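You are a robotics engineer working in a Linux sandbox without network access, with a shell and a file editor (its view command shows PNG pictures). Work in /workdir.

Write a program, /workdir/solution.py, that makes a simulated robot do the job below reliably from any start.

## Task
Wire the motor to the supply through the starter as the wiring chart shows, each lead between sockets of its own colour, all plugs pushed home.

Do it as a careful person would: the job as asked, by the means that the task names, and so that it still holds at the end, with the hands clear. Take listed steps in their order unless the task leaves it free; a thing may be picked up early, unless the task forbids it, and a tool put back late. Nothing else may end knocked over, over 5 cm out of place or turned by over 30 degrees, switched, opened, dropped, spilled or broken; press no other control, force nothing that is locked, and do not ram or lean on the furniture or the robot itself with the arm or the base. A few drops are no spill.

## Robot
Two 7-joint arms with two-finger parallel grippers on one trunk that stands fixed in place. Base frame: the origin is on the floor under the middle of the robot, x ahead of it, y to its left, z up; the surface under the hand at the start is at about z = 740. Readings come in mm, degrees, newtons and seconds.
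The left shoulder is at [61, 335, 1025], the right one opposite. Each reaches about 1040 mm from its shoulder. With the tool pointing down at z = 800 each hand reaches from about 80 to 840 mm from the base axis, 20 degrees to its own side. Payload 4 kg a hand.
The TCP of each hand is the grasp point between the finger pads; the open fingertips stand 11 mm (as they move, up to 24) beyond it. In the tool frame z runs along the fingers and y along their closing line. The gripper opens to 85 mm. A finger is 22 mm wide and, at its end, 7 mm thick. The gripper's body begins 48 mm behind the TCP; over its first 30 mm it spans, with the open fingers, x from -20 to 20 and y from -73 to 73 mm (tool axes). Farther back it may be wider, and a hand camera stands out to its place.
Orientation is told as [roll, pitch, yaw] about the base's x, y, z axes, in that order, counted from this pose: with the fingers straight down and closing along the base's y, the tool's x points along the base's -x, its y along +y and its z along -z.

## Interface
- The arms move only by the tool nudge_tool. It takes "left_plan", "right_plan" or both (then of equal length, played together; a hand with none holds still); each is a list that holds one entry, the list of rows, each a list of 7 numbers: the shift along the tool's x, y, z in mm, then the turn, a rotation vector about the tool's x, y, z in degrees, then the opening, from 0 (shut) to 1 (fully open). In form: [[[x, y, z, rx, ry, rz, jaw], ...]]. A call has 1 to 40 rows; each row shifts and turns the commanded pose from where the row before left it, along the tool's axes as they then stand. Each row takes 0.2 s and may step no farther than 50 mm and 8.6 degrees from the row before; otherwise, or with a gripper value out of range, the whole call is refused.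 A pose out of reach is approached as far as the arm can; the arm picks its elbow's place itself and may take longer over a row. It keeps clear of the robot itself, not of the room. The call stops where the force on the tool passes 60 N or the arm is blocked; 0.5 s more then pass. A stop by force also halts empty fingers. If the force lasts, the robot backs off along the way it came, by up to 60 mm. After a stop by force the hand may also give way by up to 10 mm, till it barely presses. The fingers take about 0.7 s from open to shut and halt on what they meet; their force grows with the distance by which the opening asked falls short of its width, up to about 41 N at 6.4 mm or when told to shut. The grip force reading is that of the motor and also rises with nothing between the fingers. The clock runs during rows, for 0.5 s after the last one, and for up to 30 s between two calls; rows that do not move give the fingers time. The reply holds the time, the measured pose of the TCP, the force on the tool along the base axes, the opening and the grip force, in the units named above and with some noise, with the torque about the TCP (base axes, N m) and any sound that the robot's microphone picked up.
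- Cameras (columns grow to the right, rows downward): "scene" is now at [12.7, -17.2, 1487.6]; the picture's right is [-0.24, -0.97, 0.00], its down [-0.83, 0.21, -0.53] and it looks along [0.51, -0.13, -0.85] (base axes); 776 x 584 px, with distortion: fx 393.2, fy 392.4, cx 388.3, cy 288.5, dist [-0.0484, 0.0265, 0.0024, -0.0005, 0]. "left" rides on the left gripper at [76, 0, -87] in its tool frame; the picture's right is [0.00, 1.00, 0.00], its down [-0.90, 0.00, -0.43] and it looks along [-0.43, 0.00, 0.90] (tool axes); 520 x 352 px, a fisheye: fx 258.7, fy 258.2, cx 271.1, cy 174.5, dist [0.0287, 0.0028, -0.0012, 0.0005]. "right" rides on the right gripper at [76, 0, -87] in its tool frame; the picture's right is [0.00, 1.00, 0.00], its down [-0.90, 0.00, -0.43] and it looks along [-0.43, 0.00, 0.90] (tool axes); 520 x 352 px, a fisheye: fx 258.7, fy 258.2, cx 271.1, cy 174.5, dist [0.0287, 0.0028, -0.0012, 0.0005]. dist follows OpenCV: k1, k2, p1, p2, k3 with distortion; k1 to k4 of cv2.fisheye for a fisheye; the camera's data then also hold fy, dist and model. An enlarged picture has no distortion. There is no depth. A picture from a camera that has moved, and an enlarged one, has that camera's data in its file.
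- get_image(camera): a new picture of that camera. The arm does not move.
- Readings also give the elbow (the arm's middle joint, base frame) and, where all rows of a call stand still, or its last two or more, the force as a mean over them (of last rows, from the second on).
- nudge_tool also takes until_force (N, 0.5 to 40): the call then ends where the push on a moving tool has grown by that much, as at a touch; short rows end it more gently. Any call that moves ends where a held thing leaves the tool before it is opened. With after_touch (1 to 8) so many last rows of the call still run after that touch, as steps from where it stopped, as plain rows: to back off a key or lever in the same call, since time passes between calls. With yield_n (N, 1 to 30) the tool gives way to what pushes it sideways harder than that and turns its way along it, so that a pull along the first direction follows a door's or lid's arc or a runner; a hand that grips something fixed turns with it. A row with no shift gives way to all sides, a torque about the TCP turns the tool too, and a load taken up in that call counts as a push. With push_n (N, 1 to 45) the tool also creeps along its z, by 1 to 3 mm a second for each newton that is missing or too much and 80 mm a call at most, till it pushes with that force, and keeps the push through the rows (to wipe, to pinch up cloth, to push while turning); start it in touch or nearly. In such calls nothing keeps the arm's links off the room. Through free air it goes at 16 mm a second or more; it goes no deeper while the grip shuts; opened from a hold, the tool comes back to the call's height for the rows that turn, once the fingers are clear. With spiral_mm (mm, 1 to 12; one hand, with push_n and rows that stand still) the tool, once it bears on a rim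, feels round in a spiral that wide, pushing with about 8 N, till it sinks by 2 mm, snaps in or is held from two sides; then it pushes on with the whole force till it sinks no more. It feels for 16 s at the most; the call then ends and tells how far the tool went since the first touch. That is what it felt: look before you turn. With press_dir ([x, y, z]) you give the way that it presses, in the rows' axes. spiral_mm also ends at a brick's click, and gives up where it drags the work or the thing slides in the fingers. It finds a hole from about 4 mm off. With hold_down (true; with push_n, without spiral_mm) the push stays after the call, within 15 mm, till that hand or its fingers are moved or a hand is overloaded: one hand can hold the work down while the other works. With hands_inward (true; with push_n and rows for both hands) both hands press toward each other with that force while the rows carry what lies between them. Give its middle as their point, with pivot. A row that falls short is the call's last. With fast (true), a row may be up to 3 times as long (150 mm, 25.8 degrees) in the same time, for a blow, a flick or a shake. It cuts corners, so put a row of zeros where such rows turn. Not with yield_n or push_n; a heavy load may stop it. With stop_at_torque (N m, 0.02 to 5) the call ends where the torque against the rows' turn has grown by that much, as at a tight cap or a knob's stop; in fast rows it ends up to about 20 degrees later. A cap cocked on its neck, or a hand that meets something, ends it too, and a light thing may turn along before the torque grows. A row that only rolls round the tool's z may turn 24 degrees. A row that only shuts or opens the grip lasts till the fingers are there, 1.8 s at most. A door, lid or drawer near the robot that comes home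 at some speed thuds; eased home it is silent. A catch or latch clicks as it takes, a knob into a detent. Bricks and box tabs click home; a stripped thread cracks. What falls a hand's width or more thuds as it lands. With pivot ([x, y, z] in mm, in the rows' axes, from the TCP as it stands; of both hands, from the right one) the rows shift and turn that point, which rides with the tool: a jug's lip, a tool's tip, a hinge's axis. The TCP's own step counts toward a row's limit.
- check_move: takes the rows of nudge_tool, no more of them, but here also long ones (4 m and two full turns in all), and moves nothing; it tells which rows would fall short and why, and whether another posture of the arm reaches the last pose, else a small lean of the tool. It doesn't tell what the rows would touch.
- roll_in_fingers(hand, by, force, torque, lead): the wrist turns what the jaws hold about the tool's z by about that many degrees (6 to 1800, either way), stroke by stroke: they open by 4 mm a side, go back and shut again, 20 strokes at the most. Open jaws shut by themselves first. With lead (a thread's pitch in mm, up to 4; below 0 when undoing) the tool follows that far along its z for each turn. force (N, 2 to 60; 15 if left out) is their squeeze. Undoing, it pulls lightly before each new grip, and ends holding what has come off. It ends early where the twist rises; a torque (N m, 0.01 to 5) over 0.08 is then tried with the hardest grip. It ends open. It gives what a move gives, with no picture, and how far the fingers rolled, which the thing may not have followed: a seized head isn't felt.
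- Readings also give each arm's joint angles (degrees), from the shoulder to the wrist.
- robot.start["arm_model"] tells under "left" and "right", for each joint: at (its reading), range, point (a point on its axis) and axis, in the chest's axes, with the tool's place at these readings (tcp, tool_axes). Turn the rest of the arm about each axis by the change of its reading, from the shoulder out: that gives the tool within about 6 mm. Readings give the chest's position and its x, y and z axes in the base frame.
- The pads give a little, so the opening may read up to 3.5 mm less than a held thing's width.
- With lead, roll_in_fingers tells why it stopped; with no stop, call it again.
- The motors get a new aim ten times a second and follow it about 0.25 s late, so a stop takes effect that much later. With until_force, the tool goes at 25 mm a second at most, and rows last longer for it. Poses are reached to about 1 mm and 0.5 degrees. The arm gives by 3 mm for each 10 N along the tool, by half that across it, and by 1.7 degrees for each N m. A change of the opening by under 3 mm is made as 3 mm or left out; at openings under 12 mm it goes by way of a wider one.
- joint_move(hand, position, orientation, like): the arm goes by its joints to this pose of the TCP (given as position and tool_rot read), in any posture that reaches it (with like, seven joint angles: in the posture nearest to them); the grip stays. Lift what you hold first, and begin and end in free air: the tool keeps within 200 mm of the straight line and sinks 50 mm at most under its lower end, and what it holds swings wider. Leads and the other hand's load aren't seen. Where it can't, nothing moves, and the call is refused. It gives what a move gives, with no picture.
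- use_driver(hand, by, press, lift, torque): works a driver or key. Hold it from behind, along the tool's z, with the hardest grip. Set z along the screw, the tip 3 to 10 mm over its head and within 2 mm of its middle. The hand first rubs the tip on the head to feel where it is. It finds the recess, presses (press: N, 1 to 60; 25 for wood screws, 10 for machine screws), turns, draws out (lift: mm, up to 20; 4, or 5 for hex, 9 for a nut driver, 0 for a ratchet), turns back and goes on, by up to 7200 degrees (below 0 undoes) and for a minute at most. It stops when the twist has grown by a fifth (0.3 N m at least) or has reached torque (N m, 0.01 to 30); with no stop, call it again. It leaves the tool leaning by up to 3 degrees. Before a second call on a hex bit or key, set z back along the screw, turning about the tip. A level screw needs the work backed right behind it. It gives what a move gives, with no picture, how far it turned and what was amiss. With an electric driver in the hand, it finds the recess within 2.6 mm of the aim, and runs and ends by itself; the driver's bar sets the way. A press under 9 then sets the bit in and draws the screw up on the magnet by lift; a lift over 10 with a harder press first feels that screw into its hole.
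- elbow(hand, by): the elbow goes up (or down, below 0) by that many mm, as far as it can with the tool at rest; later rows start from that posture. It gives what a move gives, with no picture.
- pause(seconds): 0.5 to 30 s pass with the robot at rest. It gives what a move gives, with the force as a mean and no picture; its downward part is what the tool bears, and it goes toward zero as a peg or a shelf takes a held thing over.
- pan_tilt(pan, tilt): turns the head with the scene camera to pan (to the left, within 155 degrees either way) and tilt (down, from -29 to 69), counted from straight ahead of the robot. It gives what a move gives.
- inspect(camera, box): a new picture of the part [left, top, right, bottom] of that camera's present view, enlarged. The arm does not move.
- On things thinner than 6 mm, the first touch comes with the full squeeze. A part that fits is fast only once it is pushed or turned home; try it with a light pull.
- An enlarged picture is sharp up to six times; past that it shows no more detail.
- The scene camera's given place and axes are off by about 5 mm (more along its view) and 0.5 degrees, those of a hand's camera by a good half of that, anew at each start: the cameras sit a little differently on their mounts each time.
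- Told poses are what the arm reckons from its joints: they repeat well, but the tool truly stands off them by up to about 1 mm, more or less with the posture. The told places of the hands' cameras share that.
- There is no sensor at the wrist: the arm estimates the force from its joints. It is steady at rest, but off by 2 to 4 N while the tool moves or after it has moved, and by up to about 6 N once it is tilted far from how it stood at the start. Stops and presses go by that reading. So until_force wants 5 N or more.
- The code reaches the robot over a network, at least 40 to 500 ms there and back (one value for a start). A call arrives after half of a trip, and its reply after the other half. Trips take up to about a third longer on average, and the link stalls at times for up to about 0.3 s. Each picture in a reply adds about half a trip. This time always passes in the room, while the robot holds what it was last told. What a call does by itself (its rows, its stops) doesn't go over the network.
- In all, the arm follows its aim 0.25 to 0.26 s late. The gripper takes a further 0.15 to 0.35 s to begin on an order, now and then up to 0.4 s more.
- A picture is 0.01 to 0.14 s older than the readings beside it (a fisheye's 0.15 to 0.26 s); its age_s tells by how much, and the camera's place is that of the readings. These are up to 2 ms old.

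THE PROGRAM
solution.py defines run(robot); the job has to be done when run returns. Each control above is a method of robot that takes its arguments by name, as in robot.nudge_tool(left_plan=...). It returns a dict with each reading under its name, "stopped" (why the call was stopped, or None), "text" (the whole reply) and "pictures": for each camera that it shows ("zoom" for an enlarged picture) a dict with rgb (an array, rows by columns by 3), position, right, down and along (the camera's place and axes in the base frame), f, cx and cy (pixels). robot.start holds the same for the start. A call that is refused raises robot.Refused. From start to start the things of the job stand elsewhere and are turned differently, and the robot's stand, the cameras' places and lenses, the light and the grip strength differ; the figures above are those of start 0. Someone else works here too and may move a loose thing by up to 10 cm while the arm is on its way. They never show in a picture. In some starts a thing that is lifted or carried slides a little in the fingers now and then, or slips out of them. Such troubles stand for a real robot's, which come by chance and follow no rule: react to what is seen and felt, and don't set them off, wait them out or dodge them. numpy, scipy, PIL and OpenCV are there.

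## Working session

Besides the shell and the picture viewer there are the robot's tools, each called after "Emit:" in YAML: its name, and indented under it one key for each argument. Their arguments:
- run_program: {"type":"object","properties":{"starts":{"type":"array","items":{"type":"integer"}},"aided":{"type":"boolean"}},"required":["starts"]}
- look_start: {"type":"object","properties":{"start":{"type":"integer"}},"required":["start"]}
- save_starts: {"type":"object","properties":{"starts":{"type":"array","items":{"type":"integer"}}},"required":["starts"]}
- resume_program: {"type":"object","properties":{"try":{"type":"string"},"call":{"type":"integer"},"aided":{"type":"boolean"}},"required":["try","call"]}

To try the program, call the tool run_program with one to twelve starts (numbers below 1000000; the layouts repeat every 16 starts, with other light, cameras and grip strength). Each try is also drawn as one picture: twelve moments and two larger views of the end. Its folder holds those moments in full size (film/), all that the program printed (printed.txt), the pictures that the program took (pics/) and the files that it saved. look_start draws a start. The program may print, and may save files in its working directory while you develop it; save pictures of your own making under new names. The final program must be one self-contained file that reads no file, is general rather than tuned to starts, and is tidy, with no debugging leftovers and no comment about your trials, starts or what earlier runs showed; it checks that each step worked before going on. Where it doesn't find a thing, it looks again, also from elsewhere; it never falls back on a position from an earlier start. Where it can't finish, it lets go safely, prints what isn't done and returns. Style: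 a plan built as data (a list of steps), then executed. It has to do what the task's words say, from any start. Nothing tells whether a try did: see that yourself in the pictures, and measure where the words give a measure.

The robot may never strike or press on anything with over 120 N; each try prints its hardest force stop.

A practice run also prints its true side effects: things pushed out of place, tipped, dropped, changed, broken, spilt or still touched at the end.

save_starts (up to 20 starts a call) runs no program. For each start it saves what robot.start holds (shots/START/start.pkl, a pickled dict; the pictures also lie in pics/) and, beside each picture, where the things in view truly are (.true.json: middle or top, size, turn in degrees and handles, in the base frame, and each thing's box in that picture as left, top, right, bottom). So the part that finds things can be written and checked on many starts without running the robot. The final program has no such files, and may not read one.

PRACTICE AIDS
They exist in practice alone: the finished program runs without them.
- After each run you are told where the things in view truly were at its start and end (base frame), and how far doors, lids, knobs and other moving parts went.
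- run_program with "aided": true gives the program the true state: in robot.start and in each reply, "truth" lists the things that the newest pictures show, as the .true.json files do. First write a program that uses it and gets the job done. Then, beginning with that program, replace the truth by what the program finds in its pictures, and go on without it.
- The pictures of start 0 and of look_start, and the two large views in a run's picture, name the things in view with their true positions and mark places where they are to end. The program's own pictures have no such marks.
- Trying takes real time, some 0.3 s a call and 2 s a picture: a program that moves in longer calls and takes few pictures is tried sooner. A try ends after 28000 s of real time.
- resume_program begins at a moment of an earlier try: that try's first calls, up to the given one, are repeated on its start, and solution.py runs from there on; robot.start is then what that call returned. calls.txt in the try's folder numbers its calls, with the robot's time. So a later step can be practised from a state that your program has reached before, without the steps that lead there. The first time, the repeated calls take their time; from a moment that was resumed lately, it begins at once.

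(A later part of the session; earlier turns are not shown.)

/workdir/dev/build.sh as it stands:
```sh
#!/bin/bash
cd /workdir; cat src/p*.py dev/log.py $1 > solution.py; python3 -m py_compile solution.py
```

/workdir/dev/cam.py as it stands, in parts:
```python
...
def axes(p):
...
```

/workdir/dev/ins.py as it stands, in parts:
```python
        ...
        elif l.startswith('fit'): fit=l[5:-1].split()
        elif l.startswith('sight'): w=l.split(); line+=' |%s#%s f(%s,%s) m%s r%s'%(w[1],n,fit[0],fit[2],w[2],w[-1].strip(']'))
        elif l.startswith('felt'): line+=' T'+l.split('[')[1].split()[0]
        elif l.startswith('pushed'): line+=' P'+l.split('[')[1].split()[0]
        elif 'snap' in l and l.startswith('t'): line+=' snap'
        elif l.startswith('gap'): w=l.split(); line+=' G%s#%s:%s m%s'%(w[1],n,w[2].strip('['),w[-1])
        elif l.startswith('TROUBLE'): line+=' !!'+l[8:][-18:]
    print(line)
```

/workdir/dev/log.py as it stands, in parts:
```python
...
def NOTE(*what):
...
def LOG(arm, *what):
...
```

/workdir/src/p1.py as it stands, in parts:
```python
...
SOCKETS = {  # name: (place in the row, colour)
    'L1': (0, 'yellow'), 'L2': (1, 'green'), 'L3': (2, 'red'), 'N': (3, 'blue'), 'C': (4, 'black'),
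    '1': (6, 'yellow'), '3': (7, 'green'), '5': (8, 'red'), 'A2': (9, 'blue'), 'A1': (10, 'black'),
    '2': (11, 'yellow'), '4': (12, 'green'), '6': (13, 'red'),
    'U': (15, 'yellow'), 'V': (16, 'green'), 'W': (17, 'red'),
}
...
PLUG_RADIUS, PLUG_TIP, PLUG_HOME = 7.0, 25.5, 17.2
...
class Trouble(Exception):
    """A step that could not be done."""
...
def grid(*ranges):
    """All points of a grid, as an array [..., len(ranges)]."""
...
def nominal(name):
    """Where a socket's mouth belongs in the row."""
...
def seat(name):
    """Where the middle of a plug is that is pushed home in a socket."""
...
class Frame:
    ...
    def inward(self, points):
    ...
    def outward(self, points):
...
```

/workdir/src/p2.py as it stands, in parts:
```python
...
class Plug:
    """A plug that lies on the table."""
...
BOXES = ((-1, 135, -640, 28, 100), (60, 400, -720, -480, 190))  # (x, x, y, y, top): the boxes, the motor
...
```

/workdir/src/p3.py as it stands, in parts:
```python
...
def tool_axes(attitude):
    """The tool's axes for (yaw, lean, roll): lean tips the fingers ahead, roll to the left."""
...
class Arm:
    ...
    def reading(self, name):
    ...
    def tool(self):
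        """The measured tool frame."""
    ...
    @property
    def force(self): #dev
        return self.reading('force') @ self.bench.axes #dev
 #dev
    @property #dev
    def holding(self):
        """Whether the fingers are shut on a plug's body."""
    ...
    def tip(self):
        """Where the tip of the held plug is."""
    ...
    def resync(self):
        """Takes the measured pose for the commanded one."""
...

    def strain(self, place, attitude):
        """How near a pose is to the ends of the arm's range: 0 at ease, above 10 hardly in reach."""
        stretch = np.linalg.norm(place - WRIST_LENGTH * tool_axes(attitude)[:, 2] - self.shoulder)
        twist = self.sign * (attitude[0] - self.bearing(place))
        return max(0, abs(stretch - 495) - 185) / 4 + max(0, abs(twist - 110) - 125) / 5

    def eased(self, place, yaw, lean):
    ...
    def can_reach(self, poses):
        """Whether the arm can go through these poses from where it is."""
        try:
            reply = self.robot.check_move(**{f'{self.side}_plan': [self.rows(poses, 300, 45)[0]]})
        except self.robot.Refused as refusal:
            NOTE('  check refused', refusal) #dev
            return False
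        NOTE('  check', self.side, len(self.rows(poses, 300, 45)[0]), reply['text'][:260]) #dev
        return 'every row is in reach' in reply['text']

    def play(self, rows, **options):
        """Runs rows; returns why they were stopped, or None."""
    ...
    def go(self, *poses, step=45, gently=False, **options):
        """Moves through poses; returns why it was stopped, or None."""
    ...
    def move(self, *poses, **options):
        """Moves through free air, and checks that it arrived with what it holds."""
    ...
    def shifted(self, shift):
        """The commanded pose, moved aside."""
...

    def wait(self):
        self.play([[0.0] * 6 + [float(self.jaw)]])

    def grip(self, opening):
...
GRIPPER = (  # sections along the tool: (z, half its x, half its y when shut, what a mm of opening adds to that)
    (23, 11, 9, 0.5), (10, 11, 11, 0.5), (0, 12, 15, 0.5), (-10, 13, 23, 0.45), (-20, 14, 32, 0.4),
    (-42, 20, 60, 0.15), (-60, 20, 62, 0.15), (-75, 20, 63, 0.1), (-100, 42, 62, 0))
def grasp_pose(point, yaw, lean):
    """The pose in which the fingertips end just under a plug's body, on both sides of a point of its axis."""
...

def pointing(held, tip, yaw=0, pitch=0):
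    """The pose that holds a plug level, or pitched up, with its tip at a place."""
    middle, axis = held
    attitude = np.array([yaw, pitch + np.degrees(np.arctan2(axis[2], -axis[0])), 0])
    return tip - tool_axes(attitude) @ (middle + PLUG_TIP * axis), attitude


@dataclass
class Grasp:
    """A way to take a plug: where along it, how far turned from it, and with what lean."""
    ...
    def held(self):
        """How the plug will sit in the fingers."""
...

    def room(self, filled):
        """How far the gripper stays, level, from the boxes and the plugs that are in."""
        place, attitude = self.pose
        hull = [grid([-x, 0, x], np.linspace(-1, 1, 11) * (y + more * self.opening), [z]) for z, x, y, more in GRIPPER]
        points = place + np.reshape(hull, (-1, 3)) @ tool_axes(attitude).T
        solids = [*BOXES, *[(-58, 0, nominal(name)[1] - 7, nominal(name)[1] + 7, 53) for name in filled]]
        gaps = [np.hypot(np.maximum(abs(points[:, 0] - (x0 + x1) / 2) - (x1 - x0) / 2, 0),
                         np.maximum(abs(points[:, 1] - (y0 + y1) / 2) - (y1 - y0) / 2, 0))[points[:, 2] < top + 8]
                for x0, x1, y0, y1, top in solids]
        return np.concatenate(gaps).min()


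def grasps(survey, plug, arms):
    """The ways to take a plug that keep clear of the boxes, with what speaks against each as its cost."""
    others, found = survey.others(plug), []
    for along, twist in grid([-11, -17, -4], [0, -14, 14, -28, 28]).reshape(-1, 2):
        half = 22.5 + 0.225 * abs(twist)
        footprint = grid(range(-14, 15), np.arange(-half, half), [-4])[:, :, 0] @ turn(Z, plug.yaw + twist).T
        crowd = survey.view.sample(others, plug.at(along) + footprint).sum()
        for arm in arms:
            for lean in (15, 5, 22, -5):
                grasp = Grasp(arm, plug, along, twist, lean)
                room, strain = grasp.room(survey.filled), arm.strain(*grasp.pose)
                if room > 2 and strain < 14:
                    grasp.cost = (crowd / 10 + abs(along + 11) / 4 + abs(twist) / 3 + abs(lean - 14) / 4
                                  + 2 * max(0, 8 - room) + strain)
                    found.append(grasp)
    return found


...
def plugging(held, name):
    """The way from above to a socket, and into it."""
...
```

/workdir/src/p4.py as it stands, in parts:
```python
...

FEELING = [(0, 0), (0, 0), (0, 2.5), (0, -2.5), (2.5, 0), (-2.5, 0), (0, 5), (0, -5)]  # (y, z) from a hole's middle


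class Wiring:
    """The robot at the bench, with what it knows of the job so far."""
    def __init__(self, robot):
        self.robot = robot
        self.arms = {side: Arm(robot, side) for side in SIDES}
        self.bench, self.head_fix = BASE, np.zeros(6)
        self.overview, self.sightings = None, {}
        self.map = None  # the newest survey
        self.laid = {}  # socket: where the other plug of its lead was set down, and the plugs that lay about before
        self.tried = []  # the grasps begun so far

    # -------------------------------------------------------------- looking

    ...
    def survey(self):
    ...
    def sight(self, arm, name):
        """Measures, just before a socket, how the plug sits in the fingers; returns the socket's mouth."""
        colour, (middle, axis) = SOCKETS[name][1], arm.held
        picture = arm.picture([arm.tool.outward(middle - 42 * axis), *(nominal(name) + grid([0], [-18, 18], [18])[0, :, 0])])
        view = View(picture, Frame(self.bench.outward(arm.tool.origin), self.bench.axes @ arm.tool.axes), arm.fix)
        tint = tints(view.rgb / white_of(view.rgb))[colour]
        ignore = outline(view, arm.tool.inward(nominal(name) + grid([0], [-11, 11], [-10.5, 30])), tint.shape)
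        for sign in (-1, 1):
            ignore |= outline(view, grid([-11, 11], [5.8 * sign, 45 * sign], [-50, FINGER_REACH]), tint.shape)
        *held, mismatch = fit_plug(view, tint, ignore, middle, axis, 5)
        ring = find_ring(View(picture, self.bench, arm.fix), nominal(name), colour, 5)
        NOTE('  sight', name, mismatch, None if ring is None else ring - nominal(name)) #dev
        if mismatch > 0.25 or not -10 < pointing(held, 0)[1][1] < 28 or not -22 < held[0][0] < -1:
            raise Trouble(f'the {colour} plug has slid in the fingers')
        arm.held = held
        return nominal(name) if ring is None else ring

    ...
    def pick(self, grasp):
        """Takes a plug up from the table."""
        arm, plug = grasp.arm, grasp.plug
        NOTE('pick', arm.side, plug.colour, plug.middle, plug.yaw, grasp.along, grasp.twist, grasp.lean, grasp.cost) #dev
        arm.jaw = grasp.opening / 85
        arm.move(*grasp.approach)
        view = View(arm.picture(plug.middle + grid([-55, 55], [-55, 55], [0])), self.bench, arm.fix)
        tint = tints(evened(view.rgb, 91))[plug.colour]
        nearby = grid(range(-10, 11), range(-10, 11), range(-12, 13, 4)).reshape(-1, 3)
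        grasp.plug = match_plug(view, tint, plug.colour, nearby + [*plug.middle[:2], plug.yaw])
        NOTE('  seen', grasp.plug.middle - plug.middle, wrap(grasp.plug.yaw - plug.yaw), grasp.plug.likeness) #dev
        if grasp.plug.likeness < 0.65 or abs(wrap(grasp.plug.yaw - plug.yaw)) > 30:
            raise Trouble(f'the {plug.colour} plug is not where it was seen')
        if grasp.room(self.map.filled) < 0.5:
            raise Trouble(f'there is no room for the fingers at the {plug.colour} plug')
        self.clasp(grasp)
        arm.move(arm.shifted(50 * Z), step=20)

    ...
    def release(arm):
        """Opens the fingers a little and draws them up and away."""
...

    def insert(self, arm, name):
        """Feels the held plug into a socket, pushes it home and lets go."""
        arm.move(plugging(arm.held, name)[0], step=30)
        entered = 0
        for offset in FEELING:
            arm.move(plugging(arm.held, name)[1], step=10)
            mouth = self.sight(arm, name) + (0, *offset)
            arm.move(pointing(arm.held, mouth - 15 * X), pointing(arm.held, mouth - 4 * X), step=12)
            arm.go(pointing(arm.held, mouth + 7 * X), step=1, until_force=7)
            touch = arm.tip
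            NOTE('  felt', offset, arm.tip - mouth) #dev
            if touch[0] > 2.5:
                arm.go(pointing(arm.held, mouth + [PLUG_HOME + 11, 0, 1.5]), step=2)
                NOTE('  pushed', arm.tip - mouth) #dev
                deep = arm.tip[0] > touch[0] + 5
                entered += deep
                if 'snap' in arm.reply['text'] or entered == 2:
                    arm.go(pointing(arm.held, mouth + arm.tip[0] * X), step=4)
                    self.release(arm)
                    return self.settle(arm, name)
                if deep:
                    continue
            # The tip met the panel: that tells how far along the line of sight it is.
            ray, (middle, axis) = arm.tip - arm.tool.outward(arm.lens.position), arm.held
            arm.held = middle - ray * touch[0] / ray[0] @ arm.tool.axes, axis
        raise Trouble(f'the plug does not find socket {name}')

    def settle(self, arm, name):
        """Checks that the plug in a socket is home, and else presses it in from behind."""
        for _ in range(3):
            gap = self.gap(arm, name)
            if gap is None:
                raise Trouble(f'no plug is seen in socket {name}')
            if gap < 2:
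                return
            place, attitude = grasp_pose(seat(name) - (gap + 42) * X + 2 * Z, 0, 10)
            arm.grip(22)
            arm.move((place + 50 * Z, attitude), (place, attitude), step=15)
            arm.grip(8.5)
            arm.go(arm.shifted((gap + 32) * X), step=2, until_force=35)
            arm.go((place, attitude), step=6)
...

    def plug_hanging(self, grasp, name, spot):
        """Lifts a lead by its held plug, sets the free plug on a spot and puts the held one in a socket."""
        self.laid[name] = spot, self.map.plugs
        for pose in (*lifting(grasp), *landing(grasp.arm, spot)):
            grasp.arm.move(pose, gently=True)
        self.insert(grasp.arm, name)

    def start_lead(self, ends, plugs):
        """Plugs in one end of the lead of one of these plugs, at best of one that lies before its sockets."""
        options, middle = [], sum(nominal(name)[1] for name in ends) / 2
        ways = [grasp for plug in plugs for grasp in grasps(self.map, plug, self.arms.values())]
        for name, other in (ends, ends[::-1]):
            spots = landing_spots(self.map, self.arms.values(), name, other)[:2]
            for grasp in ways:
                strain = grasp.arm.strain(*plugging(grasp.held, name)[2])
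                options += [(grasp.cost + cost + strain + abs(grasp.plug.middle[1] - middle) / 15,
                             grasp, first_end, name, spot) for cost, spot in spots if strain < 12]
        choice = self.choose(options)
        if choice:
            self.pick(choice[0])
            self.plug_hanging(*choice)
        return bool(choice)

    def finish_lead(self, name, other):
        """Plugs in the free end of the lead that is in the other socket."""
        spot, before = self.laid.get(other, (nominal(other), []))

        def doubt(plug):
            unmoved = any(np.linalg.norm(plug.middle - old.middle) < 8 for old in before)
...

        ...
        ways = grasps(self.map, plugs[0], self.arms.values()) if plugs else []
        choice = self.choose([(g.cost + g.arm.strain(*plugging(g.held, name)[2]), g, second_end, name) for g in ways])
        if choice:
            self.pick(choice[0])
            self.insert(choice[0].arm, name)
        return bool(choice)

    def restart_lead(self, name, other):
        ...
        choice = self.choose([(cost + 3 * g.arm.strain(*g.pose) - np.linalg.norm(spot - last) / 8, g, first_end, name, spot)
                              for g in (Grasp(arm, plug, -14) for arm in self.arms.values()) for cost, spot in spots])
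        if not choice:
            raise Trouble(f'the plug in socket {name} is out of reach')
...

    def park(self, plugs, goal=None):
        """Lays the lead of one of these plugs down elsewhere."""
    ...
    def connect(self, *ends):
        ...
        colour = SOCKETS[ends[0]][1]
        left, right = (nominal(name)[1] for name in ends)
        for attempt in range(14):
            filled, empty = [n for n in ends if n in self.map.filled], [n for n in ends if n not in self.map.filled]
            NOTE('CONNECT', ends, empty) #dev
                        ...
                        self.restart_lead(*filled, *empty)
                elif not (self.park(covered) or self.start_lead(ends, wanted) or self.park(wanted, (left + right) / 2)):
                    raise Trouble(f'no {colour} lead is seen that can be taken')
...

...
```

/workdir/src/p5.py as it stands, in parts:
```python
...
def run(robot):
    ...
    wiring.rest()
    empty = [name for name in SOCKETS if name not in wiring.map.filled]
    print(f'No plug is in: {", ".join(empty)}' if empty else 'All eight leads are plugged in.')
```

View /workdir/runs/019_start20/film.png

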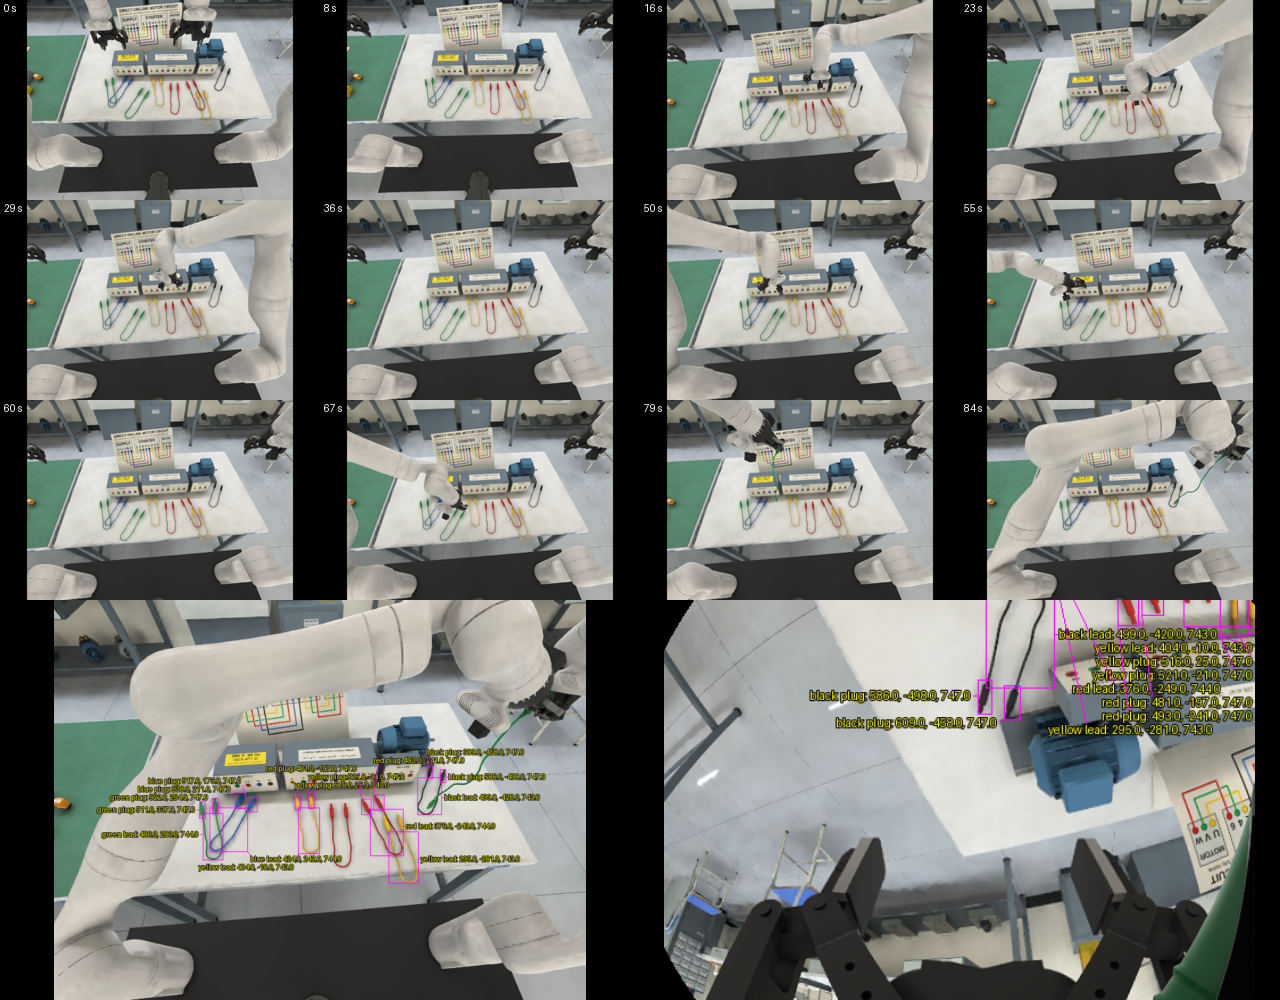

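```bash
cd /workdir && python3 - <<'E'
s=open('src/p3.py').read()
s=s.replace('''    def force(self): #dev
        return self.reading('force') @ self.bench.axes #dev
 #dev
    @property #dev
''','''    def force(self):
        return self.reading('force') @ self.bench.axes

    @property
''')
s=s.replace('''    def strain(self, place, attitude):''','''    def crossing(self, place):
        """The strain of a place so far across that the other hand, at rest, is near."""
        return max(0, -170 - self.sign * self.bench.outward(place)[1]) / 3

    def strain(self, place, attitude):''')
s=s.replace('''        return max(0, abs(stretch - 495) - 185) / 4 + max(0, abs(twist - 110) - 125) / 5
''','''        return max(0, abs(stretch - 495) - 185) / 4 + max(0, abs(twist - 110) - 125) / 5 + self.crossing(place)
''')
s=s.replace('''        except self.robot.Refused as refusal:
            NOTE('  check refused', refusal) #dev
''','''        except self.robot.Refused:
            NOTE('  check refused') #dev
''')
s=s.replace('''def pointing(held, tip, yaw=0, pitch=0):
    """The pose that holds a plug level, or pitched up, with its tip at a place."""
    middle, axis = held
    attitude = np.array([yaw, pitch + np.degrees''','''def pointing(held, tip, yaw=0):
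    """The pose that holds a plug level, with its tip at a place."""
    middle, axis = held
    attitude = np.array([yaw, np.degrees''')
s=s.replace('''    def wait(self):''','''    def press(self, idle, travel):
        """Pushes toward the panels, ever harder, till a plug snaps in or the hand has gone so far.

        A bent arm also pushes aside, which jams a plug: the hand shifts to keep that force at its idle value.
        """
        end = self.tool.origin[0] + travel
        while not self.snapped and self.tool.origin[0] < end and self.aim.origin[0] < end + 25:
            load = self.force - idle
            if load[0] < -42 or self.go(self.shifted([2, *np.clip(0.8 * load[1:], -2.5, 2.5)]), step=2):
                break
        self.go((self.tool.origin, self.attitude), step=4)

    def wait(self):''')
open('src/p3.py','w').write(s)

s=open('src/p4.py').read()
s=s.replace('''FEELING = [(0, 0), (0, 0), (0, 2.5), (0, -2.5), (2.5, 0), (-2.5, 0), (0, 5), (0, -5)]  # (y, z) from a hole's middle


''','')
s=s.replace("or not -22 < held[0][0] < -1:","or not -17 < held[0] @ held[1] + 0 < 99:") if False else s
a=s.index('    def insert(self'); b=s.index('    def plug_hanging')
s=s[:a]+'''    def insert(self, arm, name):
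        """Feels the held plug into a socket, pushes it home and lets go."""
        arm.move(plugging(arm.held, name)[0], step=30)
        for _ in range(4):
            arm.move(plugging(arm.held, name)[1], step=10)
            mouth = self.sight(arm, name)
            arm.move(pointing(arm.held, mouth - 15 * X), pointing(arm.held, mouth - 4 * X), step=12)
            idle, arm.snapped = arm.force, False
            arm.go(pointing(arm.held, mouth + 13 * X), step=1, until_force=11)
            touch = arm.tip[0]
            NOTE('  felt', arm.tip - mouth) #dev
            if touch < 7.5:
                arm.play([[0.0] * 7] * 2, push_n=10, spiral_mm=6, press_dir=arm.tool.axes[0].tolist())
                arm.resync()
                LOG(arm, 'spiral'); NOTE('  spiralled', arm.tip - mouth) #dev
            if arm.snapped or arm.tip[0] > 7.5:
                arm.press(idle, PLUG_HOME + 3.5 - arm.tip[0])
                NOTE('  pushed', arm.tip - mouth) #dev
                self.release(arm)
                return self.settle(arm, name, arm.snapped)
            # The tip met the panel: that tells how far along the line of sight it is.
            ray, (middle, axis) = arm.tip - arm.tool.outward(arm.lens.position), arm.held
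            arm.held = middle - ray * touch / ray[0] @ arm.tool.axes, axis
        raise Trouble(f'the plug does not find socket {name}')

    def settle(self, arm, name, snapped):
        """Checks that the plug in a socket is home, and else presses it in from behind."""
        self.home.discard(name)
        for _ in range(4):
            gap = self.gap(arm, name)
            if gap is None:
                raise Trouble(f'no plug is seen in socket {name}')
            if gap < (2 if snapped else 0.5):
                return self.home.add(name)
            place, attitude = grasp_pose(seat(name) - (gap + 43) * X, 0, 5)
            arm.grip(22)
            arm.move((place + 50 * Z, attitude), (place, attitude), step=15)
            arm.grip(8.5)
            idle, arm.snapped = arm.force, False
            arm.go(arm.shifted(14 * X), step=1, until_force=8)
            arm.press(idle, gap + 5)
            NOTE('  pressed', arm.tool.origin - place) #dev
            snapped = snapped or arm.snapped
            self.release(arm)
        raise Trouble(f'the plug in socket {name} does not go home')

'''+s[b:]
s=s.replace('''        self.tried = []  # the grasps begun so far
''','''        self.tried = []  # the grasps begun so far
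        self.home = set()  # the sockets whose plugs were seen to be home
''')
s=s.replace('''        self.settle(arm, name)
''','''        self.settle(arm, name, name in self.home)
''')
s=s.replace('''                strain = grasp.arm.strain(*plugging(grasp.held, name)[2])
                options += [(grasp.cost + cost + strain + abs(grasp.plug.middle[1] - middle) / 15,
                             grasp, first_end, name, spot) for cost, spot in spots if strain < 12]''','''                strain = grasp.arm.strain(*plugging(grasp.held, name)[2])
                options += [(grasp.cost + cost + strain + abs(grasp.plug.middle[1] - middle) / 15, grasp, first_end, name, spot)
                            for cost, spot in spots if max(strain, grasp.arm.crossing(spot)) < 12]''')
s=s.replace('''for arm in self.arms.values()) for cost, spot in spots])''','''for arm in self.arms.values())
                              for cost, spot in spots if g.arm.crossing(spot) < 12])''')
s=s.replace('''or self.park(wanted, (left + right) / 2)):''','''or self.park(wanted, relay)):''')
s=s.replace('''        left, right = (nominal(name)[1] for name in ends)
''','''        left, right = (nominal(name)[1] for name in ends)
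        relay = np.clip((left + right) / 2, *(self.bench.inward([500, y, 0])[1] for y in (-100, 100)))
''')
s=s.replace('''        if mismatch > 0.25 or not -10 < pointing(held, 0)[1][1] < 28 or not -22 < held[0][0] < -1:
''','''        if mismatch > 0.25 or not -10 < pointing(held, 0)[1][1] < 28 or not 2 < (held[0] - GRIP) @ held[1] < 22:
''')
open('src/p4.py','w').write(s)
s=open('src/p5.py').read()
s=s.replace('''    empty = [name for name in SOCKETS if name not in wiring.map.filled]
    print(f'No plug is in: {", ".join(empty)}' if empty else 'All eight leads are plugged in.')''','''    missing = [name for name in SOCKETS if name not in wiring.map.filled & wiring.home]
    print(f'No plug is home in: {", ".join(missing)}' if missing else 'All eight leads are plugged in and home.')''')
open('src/p5.py','w').write(s)
E
python3 - <<'E'
import os; os.chdir('/workdir')
exec(open('dev/off.py').read())
class A: 
    sign=1
    def bearing(s,p): return -110
for along in (-4,-11,-17):
  for lean in (-5,5,15,22):
    g=Grasp(A(),Plug('',np.array([0,0,7.]),0,1),along,0,lean); m,a=g.held
    pl,att=pointing(g.held,nominal('L1')+17.2*X)
    front=max((pl+tool_axes(att)@[-11,0,z])[0] for z in (0,23,-10))
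    body=max((pl+tool_axes(att)@[-20,0,z])[0] for z in (-42,-60))
    print(along,lean,m,a,'m.a',round(m@a,1),'(m-18z).a',round((m-18*Z)@a,1),'finger front at home',round(front,1),'body',round(body,1))
E
```

```text
-4 -5 [-4.   0.  16.6] [-1.   0.  -0.1] m.a 2.5 (m-18z).a 4.1 finger front at home 1.0 body 14.3
-4 5 [-4.   0.  17.3] [-1.   0.   0.1] m.a 5.5 (m-18z).a 3.9 finger front at home -0.8 body 2.5
-4 15 [-3.9  0.  19.7] [-1.   0.   0.3] m.a 8.8 (m-18z).a 4.2 finger front at home -0.6 body -8.7
-4 22 [-3.7  0.  21.4] [-0.9  0.   0.4] m.a 11.5 (m-18z).a 4.7 finger front at home -0.9 body -16.9
-11 -5 [-11.   0.  16.] [-1.   0.  -0.1] m.a 9.5 (m-18z).a 11.1 finger front at home -6.0 body 7.3
-11 5 [-11.    0.   17.9] [-1.   0.   0.1] m.a 12.5 (m-18z).a 10.9 finger front at home -7.8 body -4.5
-11 15 [-10.6   0.   21.5] [-1.   0.   0.3] m.a 15.8 (m-18z).a 11.2 finger front at home -7.6 body -15.7
-11 22 [-10.2   0.   24. ] [-0.9  0.   0.4] m.a 18.5 (m-18z).a 11.7 finger front at home -7.9 body -23.9
-17 -5 [-16.9   0.   15.5] [-1.   0.  -0.1] m.a 15.5 (m-18z).a 17.1 finger front at home -12.0 body 1.3
-17 5 [-16.9   0.   18.4] [-1.   0.   0.1] m.a 18.5 (m-18z).a 16.9 finger front at home -13.8 body -10.5
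-17 15 [-16.4   0.   23.1] [-1.   0.   0.3] m.a 21.8 (m-18z).a 17.2 finger front at home -13.6 body -21.7
-17 22 [-15.8   0.   26.3] [-0.9  0.   0.4] m.a 24.5 (m-18z).a 17.7 finger front at home -13.9 body -29.9
```

```bash
cd /workdir && python3 - <<'E'
s=open('src/p3.py').read()
a=s.index('    def room(self, filled):'); b=s.index('def grasps(')
s=s[:a].rstrip()+'\n\n\n'+s[b:]
s=s.replace('''@dataclass
class Grasp:''','''def room(pose, opening, filled=()):
    """How far the gripper stays, level, from the boxes and from the plugs in the filled sockets."""
    place, attitude = pose
    hull = [grid([-x, 0, x], np.linspace(-1, 1, 11) * (y + more * opening), [z]) for z, x, y, more in GRIPPER]
    points = place + np.reshape(hull, (-1, 3)) @ tool_axes(attitude).T
    solids = [*BOXES, *[(-58, 0, nominal(name)[1] - 7, nominal(name)[1] + 7, 53) for name in filled]]
    gaps = [np.hypot(np.maximum(abs(points[:, 0] - (x0 + x1) / 2) - (x1 - x0) / 2, 0),
                     np.maximum(abs(points[:, 1] - (y0 + y1) / 2) - (y1 - y0) / 2, 0))[points[:, 2] < top + 8]
            for x0, x1, y0, y1, top in solids]
    return np.concatenate(gaps).min()


def pluggable(held):
    """Whether a plug that is held so goes home before the gripper meets the panel."""
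    return room(pointing(held, nominal('A1') + PLUG_HOME * X), 0) > 0


@dataclass
class Grasp:''')
s=s.replace("grid([-11, -17, -4], [0,","grid([-11, -17, -7], [0,")
s=s.replace('''                room, strain = grasp.room(survey.filled), arm.strain(*grasp.pose)
                if room > 2 and strain < 14:''','''                clear, strain = room(grasp.pose, grasp.opening, survey.filled), arm.strain(*grasp.pose)
                if clear > 2 and strain < 14:''')
s=s.replace("2 * max(0, 8 - room)","2 * max(0, 8 - clear)")
open('src/p3.py','w').write(s)
s=open('src/p4.py').read()
s=s.replace("if grasp.room(self.map.filled) < 0.5:","if room(grasp.pose, grasp.opening, self.map.filled) < 0.5:")
s=s.replace("not -10 < pointing(held, 0)[1][1] < 28 or not 2 < (held[0] - GRIP) @ held[1] < 22:","pointing(held, 0)[1][1] > 30 or not pluggable(held):")
s=s.replace("for grasp in grasps(self.map, plug, self.arms.values())]\n        for name","for grasp in grasps(self.map, plug, self.arms.values()) if pluggable(grasp.held)]\n        for name")
s=s.replace("g, second_end, name) for g in ways])","g, second_end, name)\n                              for g in ways if pluggable(g.held)])")
open('src/p4.py','w').write(s)
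s=open('dev/ins.py').read()
s=s.replace("        elif l.startswith('pushed')","        elif l.startswith('spiralled'): line+=' S'+l.split('[')[1].split()[0]\n        elif l.startswith('pressed'): line+=' B'+l.split('[')[1].split()[0]\n        elif l.startswith('pushed')")
s=s.replace("line+=' |%s#%s f(%s,%s) m%s r%s'%(w[1],n,fit[0],fit[2],w[2],w[-1].strip(']'))","line+=' |%s#%s f(%s,%s)'%(w[1],n,fit[0],fit[2])")
s=s.replace("line+=' G%s#%s:%s m%s'%(w[1],n,w[2].strip('['),w[-1])","line+=' G%s:%s'%(w[1],w[2].strip('['))")
s=s.replace("elif 'snap' in l and l.startswith('t'): line+=' snap'","elif 'heard' in l and l.startswith('t'): line+=' '+re.search(r'heard: ([\\w, ]+)',l).group(1)+('(%s)'%re.search(r'F \\[(\\S+)',l).group(1) if 'snap' in l else '')")
s=s.replace("l[8:][-18:]","l[8:][-36:]").replace("        elif l.startswith('TROUBLE')","        elif l.startswith(('TROUBLE','NOT DONE'))")
open('dev/ins.py','w').write(s)
E
dev/build.sh dev/e0.py
```

```text
(no output)
```

Emit:
run_program:
  starts: [13,7,20,25]

```text
start 13: the program ran to its end; ended at 990 s after 659 calls; force stops 0; side effects: none; picture: runs/024_start13/film.png
truly, at the start (base frame, mm): yellow lead middle [567.0, 40.0, 743.0]; yellow plug middle [684.0, 50.0, 747.0], turned -96.0 degrees; yellow plug middle [679.0, 5.0, 747.0], turned -96.0 degrees; green lead middle [593.0, 417.0, 743.0]; green plug middle [709.0, 402.0, 747.0], turned -108.0 degrees; green plug middle [695.0, 359.0, 747.0], turned -108.0 degrees; red lead middle [537.0, -119.0, 743.0]; red plug middle [653.0, -118.0, 747.0], turned -98.0 degrees; red plug middle [646.0, -162.0, 747.0], turned -103.0 degrees; blue lead middle [508.0, 264.0, 743.0]; blue plug middle [625.0, 274.0, 747.0], turned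 -96.0 degrees; blue plug middle [620.0, 229.0, 747.0], turned -96.0 degrees; black lead middle [440.0, -292.0, 743.0]; black plug middle [556.0, -304.0, 747.0], turned -107.0 degrees; black plug middle [542.0, -348.0, 747.0], turned -107.0 degrees; yellow lead middle [542.0, -205.0, 743.0]
truly, at the end (base frame, mm): yellow lead middle [615.0, 198.0, 767.0]; yellow plug middle [706.0, 86.0, 785.0], turned -90.0 degrees; yellow plug middle [706.0, 302.0, 785.0], turned 89.0 degrees; green lead middle [607.0, 156.0, 776.0]; green plug middle [705.0, 266.0, 785.0], turned -90.0 degrees; green plug middle [706.0, 50.0, 785.0], turned -90.0 degrees; red lead middle [628.0, 121.0, 773.0]; red plug middle [706.0, 14.0, 785.0], turned -91.0 degrees; red plug middle [707.0, 230.0, 785.0], turned -90.0 degrees; blue lead middle [610.0, 83.0, 773.0]; blue plug middle [706.0, -22.0, 785.0], turned 90.0 degrees; blue plug middle [706.0, 194.0, 785.0], turned -90.0 degrees; black lead middle [611.0, 54.0, 785.0]; black plug middle [705.0, -58.0, 785.0], turned -90.0 degrees; black plug middle [706.0, 158.0, 785.0], turned 91.0 degrees; yellow lead middle [599.0, -166.0, 764.0]
All eight leads are plugged in and home.

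start 7: the program ran to its end; ended at 1116 s after 686 calls; force stops 0; side effects: none; picture: runs/024_start7/film.png
truly, at the start (base frame, mm): yellow lead middle [505.0, -92.0, 743.0]; yellow plug middle [622.0, -86.0, 747.0], turned -98.0 degrees; yellow plug middle [615.0, -131.0, 747.0], turned -98.0 degrees; green lead middle [410.0, 149.0, 743.0]; green plug middle [515.0, 199.0, 747.0], turned -76.0 degrees; green plug middle [527.0, 155.0, 747.0], turned -76.0 degrees; red lead middle [437.0, -270.0, 743.0]; red plug middle [553.0, -277.0, 747.0], turned -104.0 degrees; red plug middle [542.0, -321.0, 747.0], turned -104.0 degrees; blue lead middle [420.0, 62.0, 743.0]; blue plug middle [531.0, 99.0, 747.0], turned -83.0 degrees; blue plug middle [537.0, 53.0, 747.0], turned -83.0 degrees; black lead middle [528.0, -566.0, 743.0]; black plug middle [626.0, -502.0, 747.0], turned -68.0 degrees; black plug middle [643.0, -545.0, 747.0], turned -68.0 degrees; yellow lead middle [517.0, -360.0, 743.0]
truly, at the end (base frame, mm): yellow lead middle [562.0, 47.0, 767.0]; yellow plug middle [655.0, -64.0, 785.0], turned -90.0 degrees; yellow plug middle [656.0, 152.0, 785.0], turned 90.0 degrees; green lead middle [558.0, 8.0, 775.0]; green plug middle [655.0, 116.0, 785.0], turned -90.0 degrees; green plug middle [656.0, -100.0, 785.0], turned -90.0 degrees; red lead middle [558.0, -28.0, 772.0]; red plug middle [656.0, 80.0, 785.0], turned -90.0 degrees; red plug middle [655.0, -136.0, 785.0], turned -90.0 degrees; blue lead middle [562.0, -68.0, 769.0]; blue plug middle [656.0, -172.0, 785.0], turned 90.0 degrees; blue plug middle [656.0, 44.0, 785.0], turned -90.0 degrees; black lead middle [558.0, -100.0, 775.0]; black plug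 middle [656.0, 8.0, 785.0], turned -90.0 degrees; black plug middle [656.0, -208.0, 785.0], turned -90.0 degrees; yellow lead middle [549.0, -317.0, 764.0]
All eight leads are plugged in and home.

start 20: the program ran to its end; ended at 1134 s after 691 calls; force stops 0; side effects: none; picture: runs/024_start20/film.png
truly, at the start (base frame, mm): yellow lead middle [404.0, -10.0, 743.0]; yellow plug middle [516.0, 25.0, 747.0], turned -84.0 degrees; yellow plug middle [521.0, -21.0, 747.0], turned -84.0 degrees; green lead middle [406.0, 286.0, 744.0]; green plug middle [511.0, 337.0, 747.0], turned -73.0 degrees; green plug middle [522.0, 294.0, 747.0], turned -78.0 degrees; red lead middle [376.0, -249.0, 744.0]; red plug middle [481.0, -197.0, 747.0], turned -74.0 degrees; red plug middle [493.0, -241.0, 747.0], turned -74.0 degrees; blue lead middle [424.0, 242.0, 744.0]; blue plug middle [538.0, 211.0, 747.0], turned -112.0 degrees; blue plug middle [517.0, 173.0, 747.0], turned -117.0 degrees; black lead middle [499.0, -420.0, 743.0]; black plug middle [609.0, -458.0, 747.0], turned -120.0 degrees; black plug middle [586.0, -498.0, 747.0], turned -120.0 degrees; yellow lead middle [295.0, -281.0, 743.0]
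truly, at the end (base frame, mm): yellow lead middle [461.0, 144.0, 764.0]; yellow plug middle [555.0, 252.0, 785.0], turned -90.0 degrees; yellow plug middle [556.0, 36.0, 785.0], turned -90.0 degrees; green lead middle [460.0, 108.0, 768.0]; green plug middle [556.0, 216.0, 785.0], turned -90.0 degrees; green plug middle [556.0, 0.0, 785.0], turned -90.0 degrees; red lead middle [452.0, -293.0, 773.0]; red plug middle [555.0, -360.0, 785.0], turned 89.0 degrees; red plug middle [556.0, -216.0, 785.0], turned -90.0 degrees; blue lead middle [461.0, 36.0, 764.0]; blue plug middle [555.0, 144.0, 785.0], turned -90.0 degrees; blue plug middle [556.0, -72.0, 785.0], turned -90.0 degrees; black lead middle [461.0, -4.0, 779.0]; black plug middle [556.0, -108.0, 785.0], turned 92.0 degrees; black plug middle [556.0, 108.0, 785.0], turned -90.0 degrees; yellow lead middle [453.0, -212.0, 770.0]
All eight leads are plugged in and home.

start 25: the program ran to its end; ended at 965 s after 678 calls; force stops 0; side effects: none; picture: runs/024_start25/film.png
truly, at the start (base frame, mm): yellow lead middle [381.0, 7.0, 743.0]; yellow plug middle [497.0, 18.0, 747.0], turned -96.0 degrees; yellow plug middle [493.0, -27.0, 747.0], turned -96.0 degrees; green lead middle [500.0, 338.0, 743.0]; green plug middle [616.0, 355.0, 747.0], turned -92.0 degrees; green plug middle [614.0, 309.0, 747.0], turned -92.0 degrees; red lead middle [389.0, -201.0, 743.0]; red plug middle [505.0, -187.0, 747.0], turned -94.0 degrees; red plug middle [501.0, -233.0, 747.0], turned -94.0 degrees; blue lead middle [341.0, 205.0, 743.0]; blue plug middle [458.0, 200.0, 747.0], turned -104.0 degrees; blue plug middle [447.0, 155.0, 747.0], turned -104.0 degrees; black lead middle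 [296.0, -366.0, 743.0]; black plug middle [413.0, -364.0, 747.0], turned -100.0 degrees; black plug middle [405.0, -409.0, 747.0], turned -100.0 degrees; yellow lead middle [324.0, -269.0, 743.0]
truly, at the end (base frame, mm): yellow lead middle [464.0, 147.0, 769.0]; yellow plug middle [556.0, 36.0, 785.0], turned -90.0 degrees; yellow plug middle [556.0, 252.0, 785.0], turned 90.0 degrees; green lead middle [461.0, 112.0, 784.0]; green plug middle [556.0, 0.0, 785.0], turned -90.0 degrees; green plug middle [557.0, 216.0, 785.0], turned 90.0 degrees; red lead middle [452.0, -292.0, 774.0]; red plug middle [556.0, -360.0, 785.0], turned 91.0 degrees; red plug middle [556.0, -216.0, 785.0], turned -90.0 degrees; blue lead middle [464.0, 33.0, 772.0]; blue plug middle [556.0, -72.0, 785.0], turned 74.0 degrees; blue plug middle [556.0, 144.0, 785.0], turned -90.0 degrees; black lead middle [463.0, -3.0, 777.0]; black plug middle [556.0, -108.0, 785.0], turned 92.0 degrees; black plug middle [556.0, 108.0, 785.0], turned -90.0 degrees; yellow lead middle [454.0, -216.0, 771.0]
All eight leads are plugged in and home.
```

```bash
cd /workdir; python3 dev/ins.py runs/024_start*
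```

```text
== runs/024_start13
r red a-11 t0 l15:
r yel a-11 t0 l15: |2#3 f(-0.5,-1.) T10.4 snap(-15.5) P18.6 G2:-0.7
r yel a-11 t0 l15: |U#6 f(-1.2,0.5) T10.6 snap(-12.7) P15.8 GU:0.7
r bla a-11 t0 l15:
r gre a-11 t0 l15: |4#10 f(-0.6,-0.2) T9.8 snap(-19.6) P18. G4:-0.4
r gre a-7 t0 l15: |V#13 f(-0.7,0.1) T10.3 snap(-14.9) P16.9 GV:-0.1
r red a-11 t0 l15: |6#16 f(-1.5,-0.2) T9.7 snap(-17.7) P18.6 G6:-0.8
r red a-11 t0 l15: |W#19 f(-2.1,0.3) T10.6 snap(-11.9) P16.2 GW:0.5
l blu a-11 t0 l15:
l yel a-11 t0 l15: |1#23 f(-0.5,-0.4) T10.7 snap(-10.4) P17.5 G1:-0.3
l yel a-11 t0 l15: |L1#26 f(-0.7,0.5) T11.2 snap(-10.5) P17.7 GL1:-0.4
r red a-11 t0 l15: |5#29 f(-1.7,-0.) T9.9 snap(-12.6) P17.5 G5:-0.5
l red a-11 t0 l15: |L3#32 f(-1.2,0.1) T10. snap(-14.9) P18. GL3:-1.
l blu a-11 t0 l15: |N#35 f(-0.1,-0.4) T11.2 snap(-11.5) P17.9 GN:-1.1
r blu a-11 t0 l15: |A2#38 f(-2.8,-0.2) T9.7 snap(-17.) P16.7 GA2:-0.1
l gre a-11 t0 l15: |3#41 f(-0.9,0.5) T11.1 snap(-16.4) P17.1 G3:0.4
l gre a-7 t0 l15: |L2#44 f(-2.2,1.1) T11.7 snap(-9.5) P16.6 GL2:0.2
r bla a-7 t0 l15: |A1#47 f(0.3,3.8) T12. snap(-10.) P17.5 GA1:0.1
l bla a-11 t0 l15: |C#50 f(-1.7,0.1) T11.1 snap(-15.1) P18.3 GC:-1.1 GL1:-0.4 GL2:0.1 GL3:-0.9 GN:-0.5 GC:-1.3 G1:0.1 G3:0.1 G5:-0.8 GA2:0.1 GA1:0.2 G2:-0.5 G4:-0.6 G6:-1.2 GU:0.7 GV:0. GW:0.3
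== runs/024_start20
r red a-11 t0 l15:
l red a-11 t0 l15:
r yel a-11 t0 l5: |U#4 f(-1.,-0.) T10.8 snap(-9.9) P17. GU:-0.1
l yel a-11 t0 l15: |2#7 f(-0.8,-0.7) T10.4 snap(-19.2) P18.1 G2:-1.2
r gre a-11 t0 l15: |4#10 f(-1.7,0.1) T10.5 snap(-14.6) P17. G4:-1.
r gre a-11 t0 l15: |V#13 f(-3.2,1.5) T5. S10.3 P22.5 GV:3.9 snap(-19.7) B11. GV:-1.2
r red a-11 t0 l15: |6#17 f(-0.7,3.5) T10.2 snap(-19.4) P18.9 G6:-0.6
r red a-11 t0 l15: |W#20 f(-1.1,-0.3) T11.4 snap(-10.9) P16.6 GW:0.5
r blu a-11 t0 l15:
l yel a-11 t0 l15: |L1#24 f(1.1,-1.7) T10.7 snap(-10.8) P17.4 GL1:0.8
r yel a-11 t0 l15: |1#27 f(-1.,0.) T10. snap(-16.) P17. G1:-0.4
l red a-11 t0 l15: |L3#30 f(-0.6,-0.9) T11.2 snap(-18.1) P19.3 GL3:-0.8
r red a-11 t0 l15: |5#33 f(-0.7,-0.2) T10.6 snap(-9.8) P17. G5:-0.2
r blu a-11 t0 l15: |N#36 f(-2.,-0.2) T10.6 snap(-12.) P15.6 GN:0.7
r blu a-11 t0 l15: |A2#39 f(-1.,-0.) T10. snap(-18.7) P17.6 GA2:-0.6
l gre a-11 t0 l5: |L2#42 f(-1.2,-0.5) T9.8 snap(-16.8) P18.1 GL2:-0.6
r gre a-7 t0 l15: |3#45 f(0.1,-0.1) T10.8 snap(-16.4) P18.1 G3:-0.8
r bla a-11 t0 l15: |C#48 f(0.3,-0.1) T9.2 snap(-14.8) P17.3 GC:-0.1
r bla a-7 t0 l15: |A1#51 f(0.3,-0.4) T9.8 snap(-16.5) P17. GA1:0.2 GL1:0.9 GL2:-0.6 GL3:-0.6 GN:0.7 GC:-0.3 G1:-0.5 G3:-1.1 G5:-0.2 GA2:-0.5 GA1:-0.1 G2:-0.4 G4:-1.2 G6:-0.8 GU:-0.2 GV:-0.7 GW:0.3
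== runs/024_start25
r red a-11 t0 l15:
r red a-11 t0 l15:
r yel a-11 t0 l5: |U#4 f(-0.2,-0.) T11. snap(-9.3) P16.9 GU:0.4
l yel a-11 t0 l15: |2#7 f(0.1,-0.6) T5.8 S11.2 snap(-18.6) P17.4 G2:0.3
r gre a-11 t0 l15: |V#10 f(-1.3,0.5) T11. snap(-6.8) P15.9 GV:1.2
l gre a-11 t0 l15: |4#13 f(-1.5,0.5) T10.4 snap(-13.3) P16.4 G4:0.2
r bla a-11 t0 l5:
r red a-7 t0 l15: |6#17 f(0.3,3.2) T10.9 snap(-11.) P17.5 G6:0.1
r red a-11 t0 l15: |W#20 f(-2.1,0.5) T10.7 snap(-10.6) P17.1 GW:-0.1
l blu a-11 t0 l15:
l yel a-11 t0 l15: |1#24 f(-0.2,-0.6) T10.5 snap(-16.5) P17.5 G1:0.1
l yel a-11 t0 l15: |L1#27 f(-0.1,-0.8) T11.1 snap(-11.5) P17.8 GL1:-0.7
r red a-11 t0 l15: |5#30 f(-0.5,-0.3) T10.5 snap(-8.1) P16.3 G5:0.5
l red a-11 t0 l15: |L3#33 f(-0.4,-0.8) T10.7 snap(-13.6) P17. GL3:0.1
l blu a-11 t0 l15: |N#36 f(-0.2,-0.9) T11.4 snap(-9.6) P17.9 GN:-0.4
r blu a-11 t0 l15: |A2#39 f(-1.6,0.1) T10.4 snap(-10.5) P17.3 GA2:-0.3
l gre a-11 t0 l15: |3#42 f(-0.2,-0.7) T10.5 snap(-18.) P18. G3:-0.8
l gre a-7 t0 l15: |L2#45 f(-0.2,0.5) T11.7 snap(-10.2) P18. GL2:-1.4
r bla a-11 t0 l15: |C#48 f(0.7,0.4) T11. snap(-13.5) P17.8 GC:-0.6
r bla a-11 t0 l15: |A1#51 f(0.,1.1) T10. snap(-12.2) P16.5 GA1:-0.8 GL1:-0.6 GL2:-1.3 GL3:0.1 GN:-0.4 GC:-0.7 G1:0.3 G3:-0.6 G5:0.8 GA2:-0.4 GA1:-0.7 G2:-0.3 G4:-0.5 G6:0.3 GU:0.5 GV:0.8 GW:-0.2
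== runs/024_start7
r red a-11 t0 l15:
r red a-11 t0 l15:
r yel a-11 t0 l15: |2#4 f(-0.5,-0.5) T10.5 snap(-18.9) P16.2 G2:0.4
r yel a-11 t0 l15: |U#7 f(-1.3,-0.1) T10. snap(-19.8) P17.5 GU:-0.7
r gre a-11 t0 l15: |4#10 f(-1.,-0.3) T11.4 snap(-9.2) P18.1 G4:-1.1
r gre a-11 t0 l15: |V#13 f(-0.5,0.2) T9.4 snap(-20.8) P18.2 GV:-1.3
r red a-11 t0 l15: |6#16 f(-0.6,-0.4) T11. snap(-15.) P17.6 G6:-0.4
r red a-11 t0 l15: |W#19 f(-0.8,-0.8) T10.7 snap(-15.3) P17.9 GW:-0.8
l gre a-11 t0 l15:
l blu a-11 t0 l15:
l yel a-11 t0 l15: |1#24 f(-1.2,-0.3) T10.9 snap(-8.2) P17.2 G1:0.1
l yel a-11 t0 l15: |L1#27 f(0.,-0.3) T10.7 snap(-8.1) P17.4 GL1:-0.3
r red a-11 t0 l15: |L3#30 f(-0.3,-0.5) T10.1 snap(-15.1) P17.7 GL3:-0.3
r red a-11 t0 l15: |5#33 f(-0.5,-0.4) T11.2 snap(-12.9) P16.4 G5:0.5
l blu a-11 t0 l15: |N#36 f(-1.5,0.1) T9.9 snap(-10.9) P17.1 GN:-0.5
r blu a-11 t0 l15: |A2#39 f(-1.7,-0.3) T11. snap(-12.1) P17.2 GA2:-0.3
l gre a-7 t0 l15: |L2#42 f(-2.6,0.8) T11.4 snap(-15.7) P16.7 GL2:0.2
r gre a-11 t0 l15: |3#45 f(-1.1,-0.1) T10. snap(-17.4) P17.3 G3:-1.1
r bla a-17 t0 l15: |C#48 f(0.4,-0.8) T9.7 snap(-18.6) P17.4 GC:0.7
r bla a-11 t0 l15: |A1#51 f(0.7,-0.3) T6.3 S12.6 snap(-27.9) P18.1 GA1:-1. GL1:-0.4 GL2:-0. GL3:-0.7 GN:-0.1 GC:-0. G1:0.7 G3:-0.8 G5:0.6 GA2:-0.3 GA1:-1.2 G2:0.7 G4:-0.7 G6:-0.2 GU:-0.8 GV:-1.2 GW:-1.4
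```

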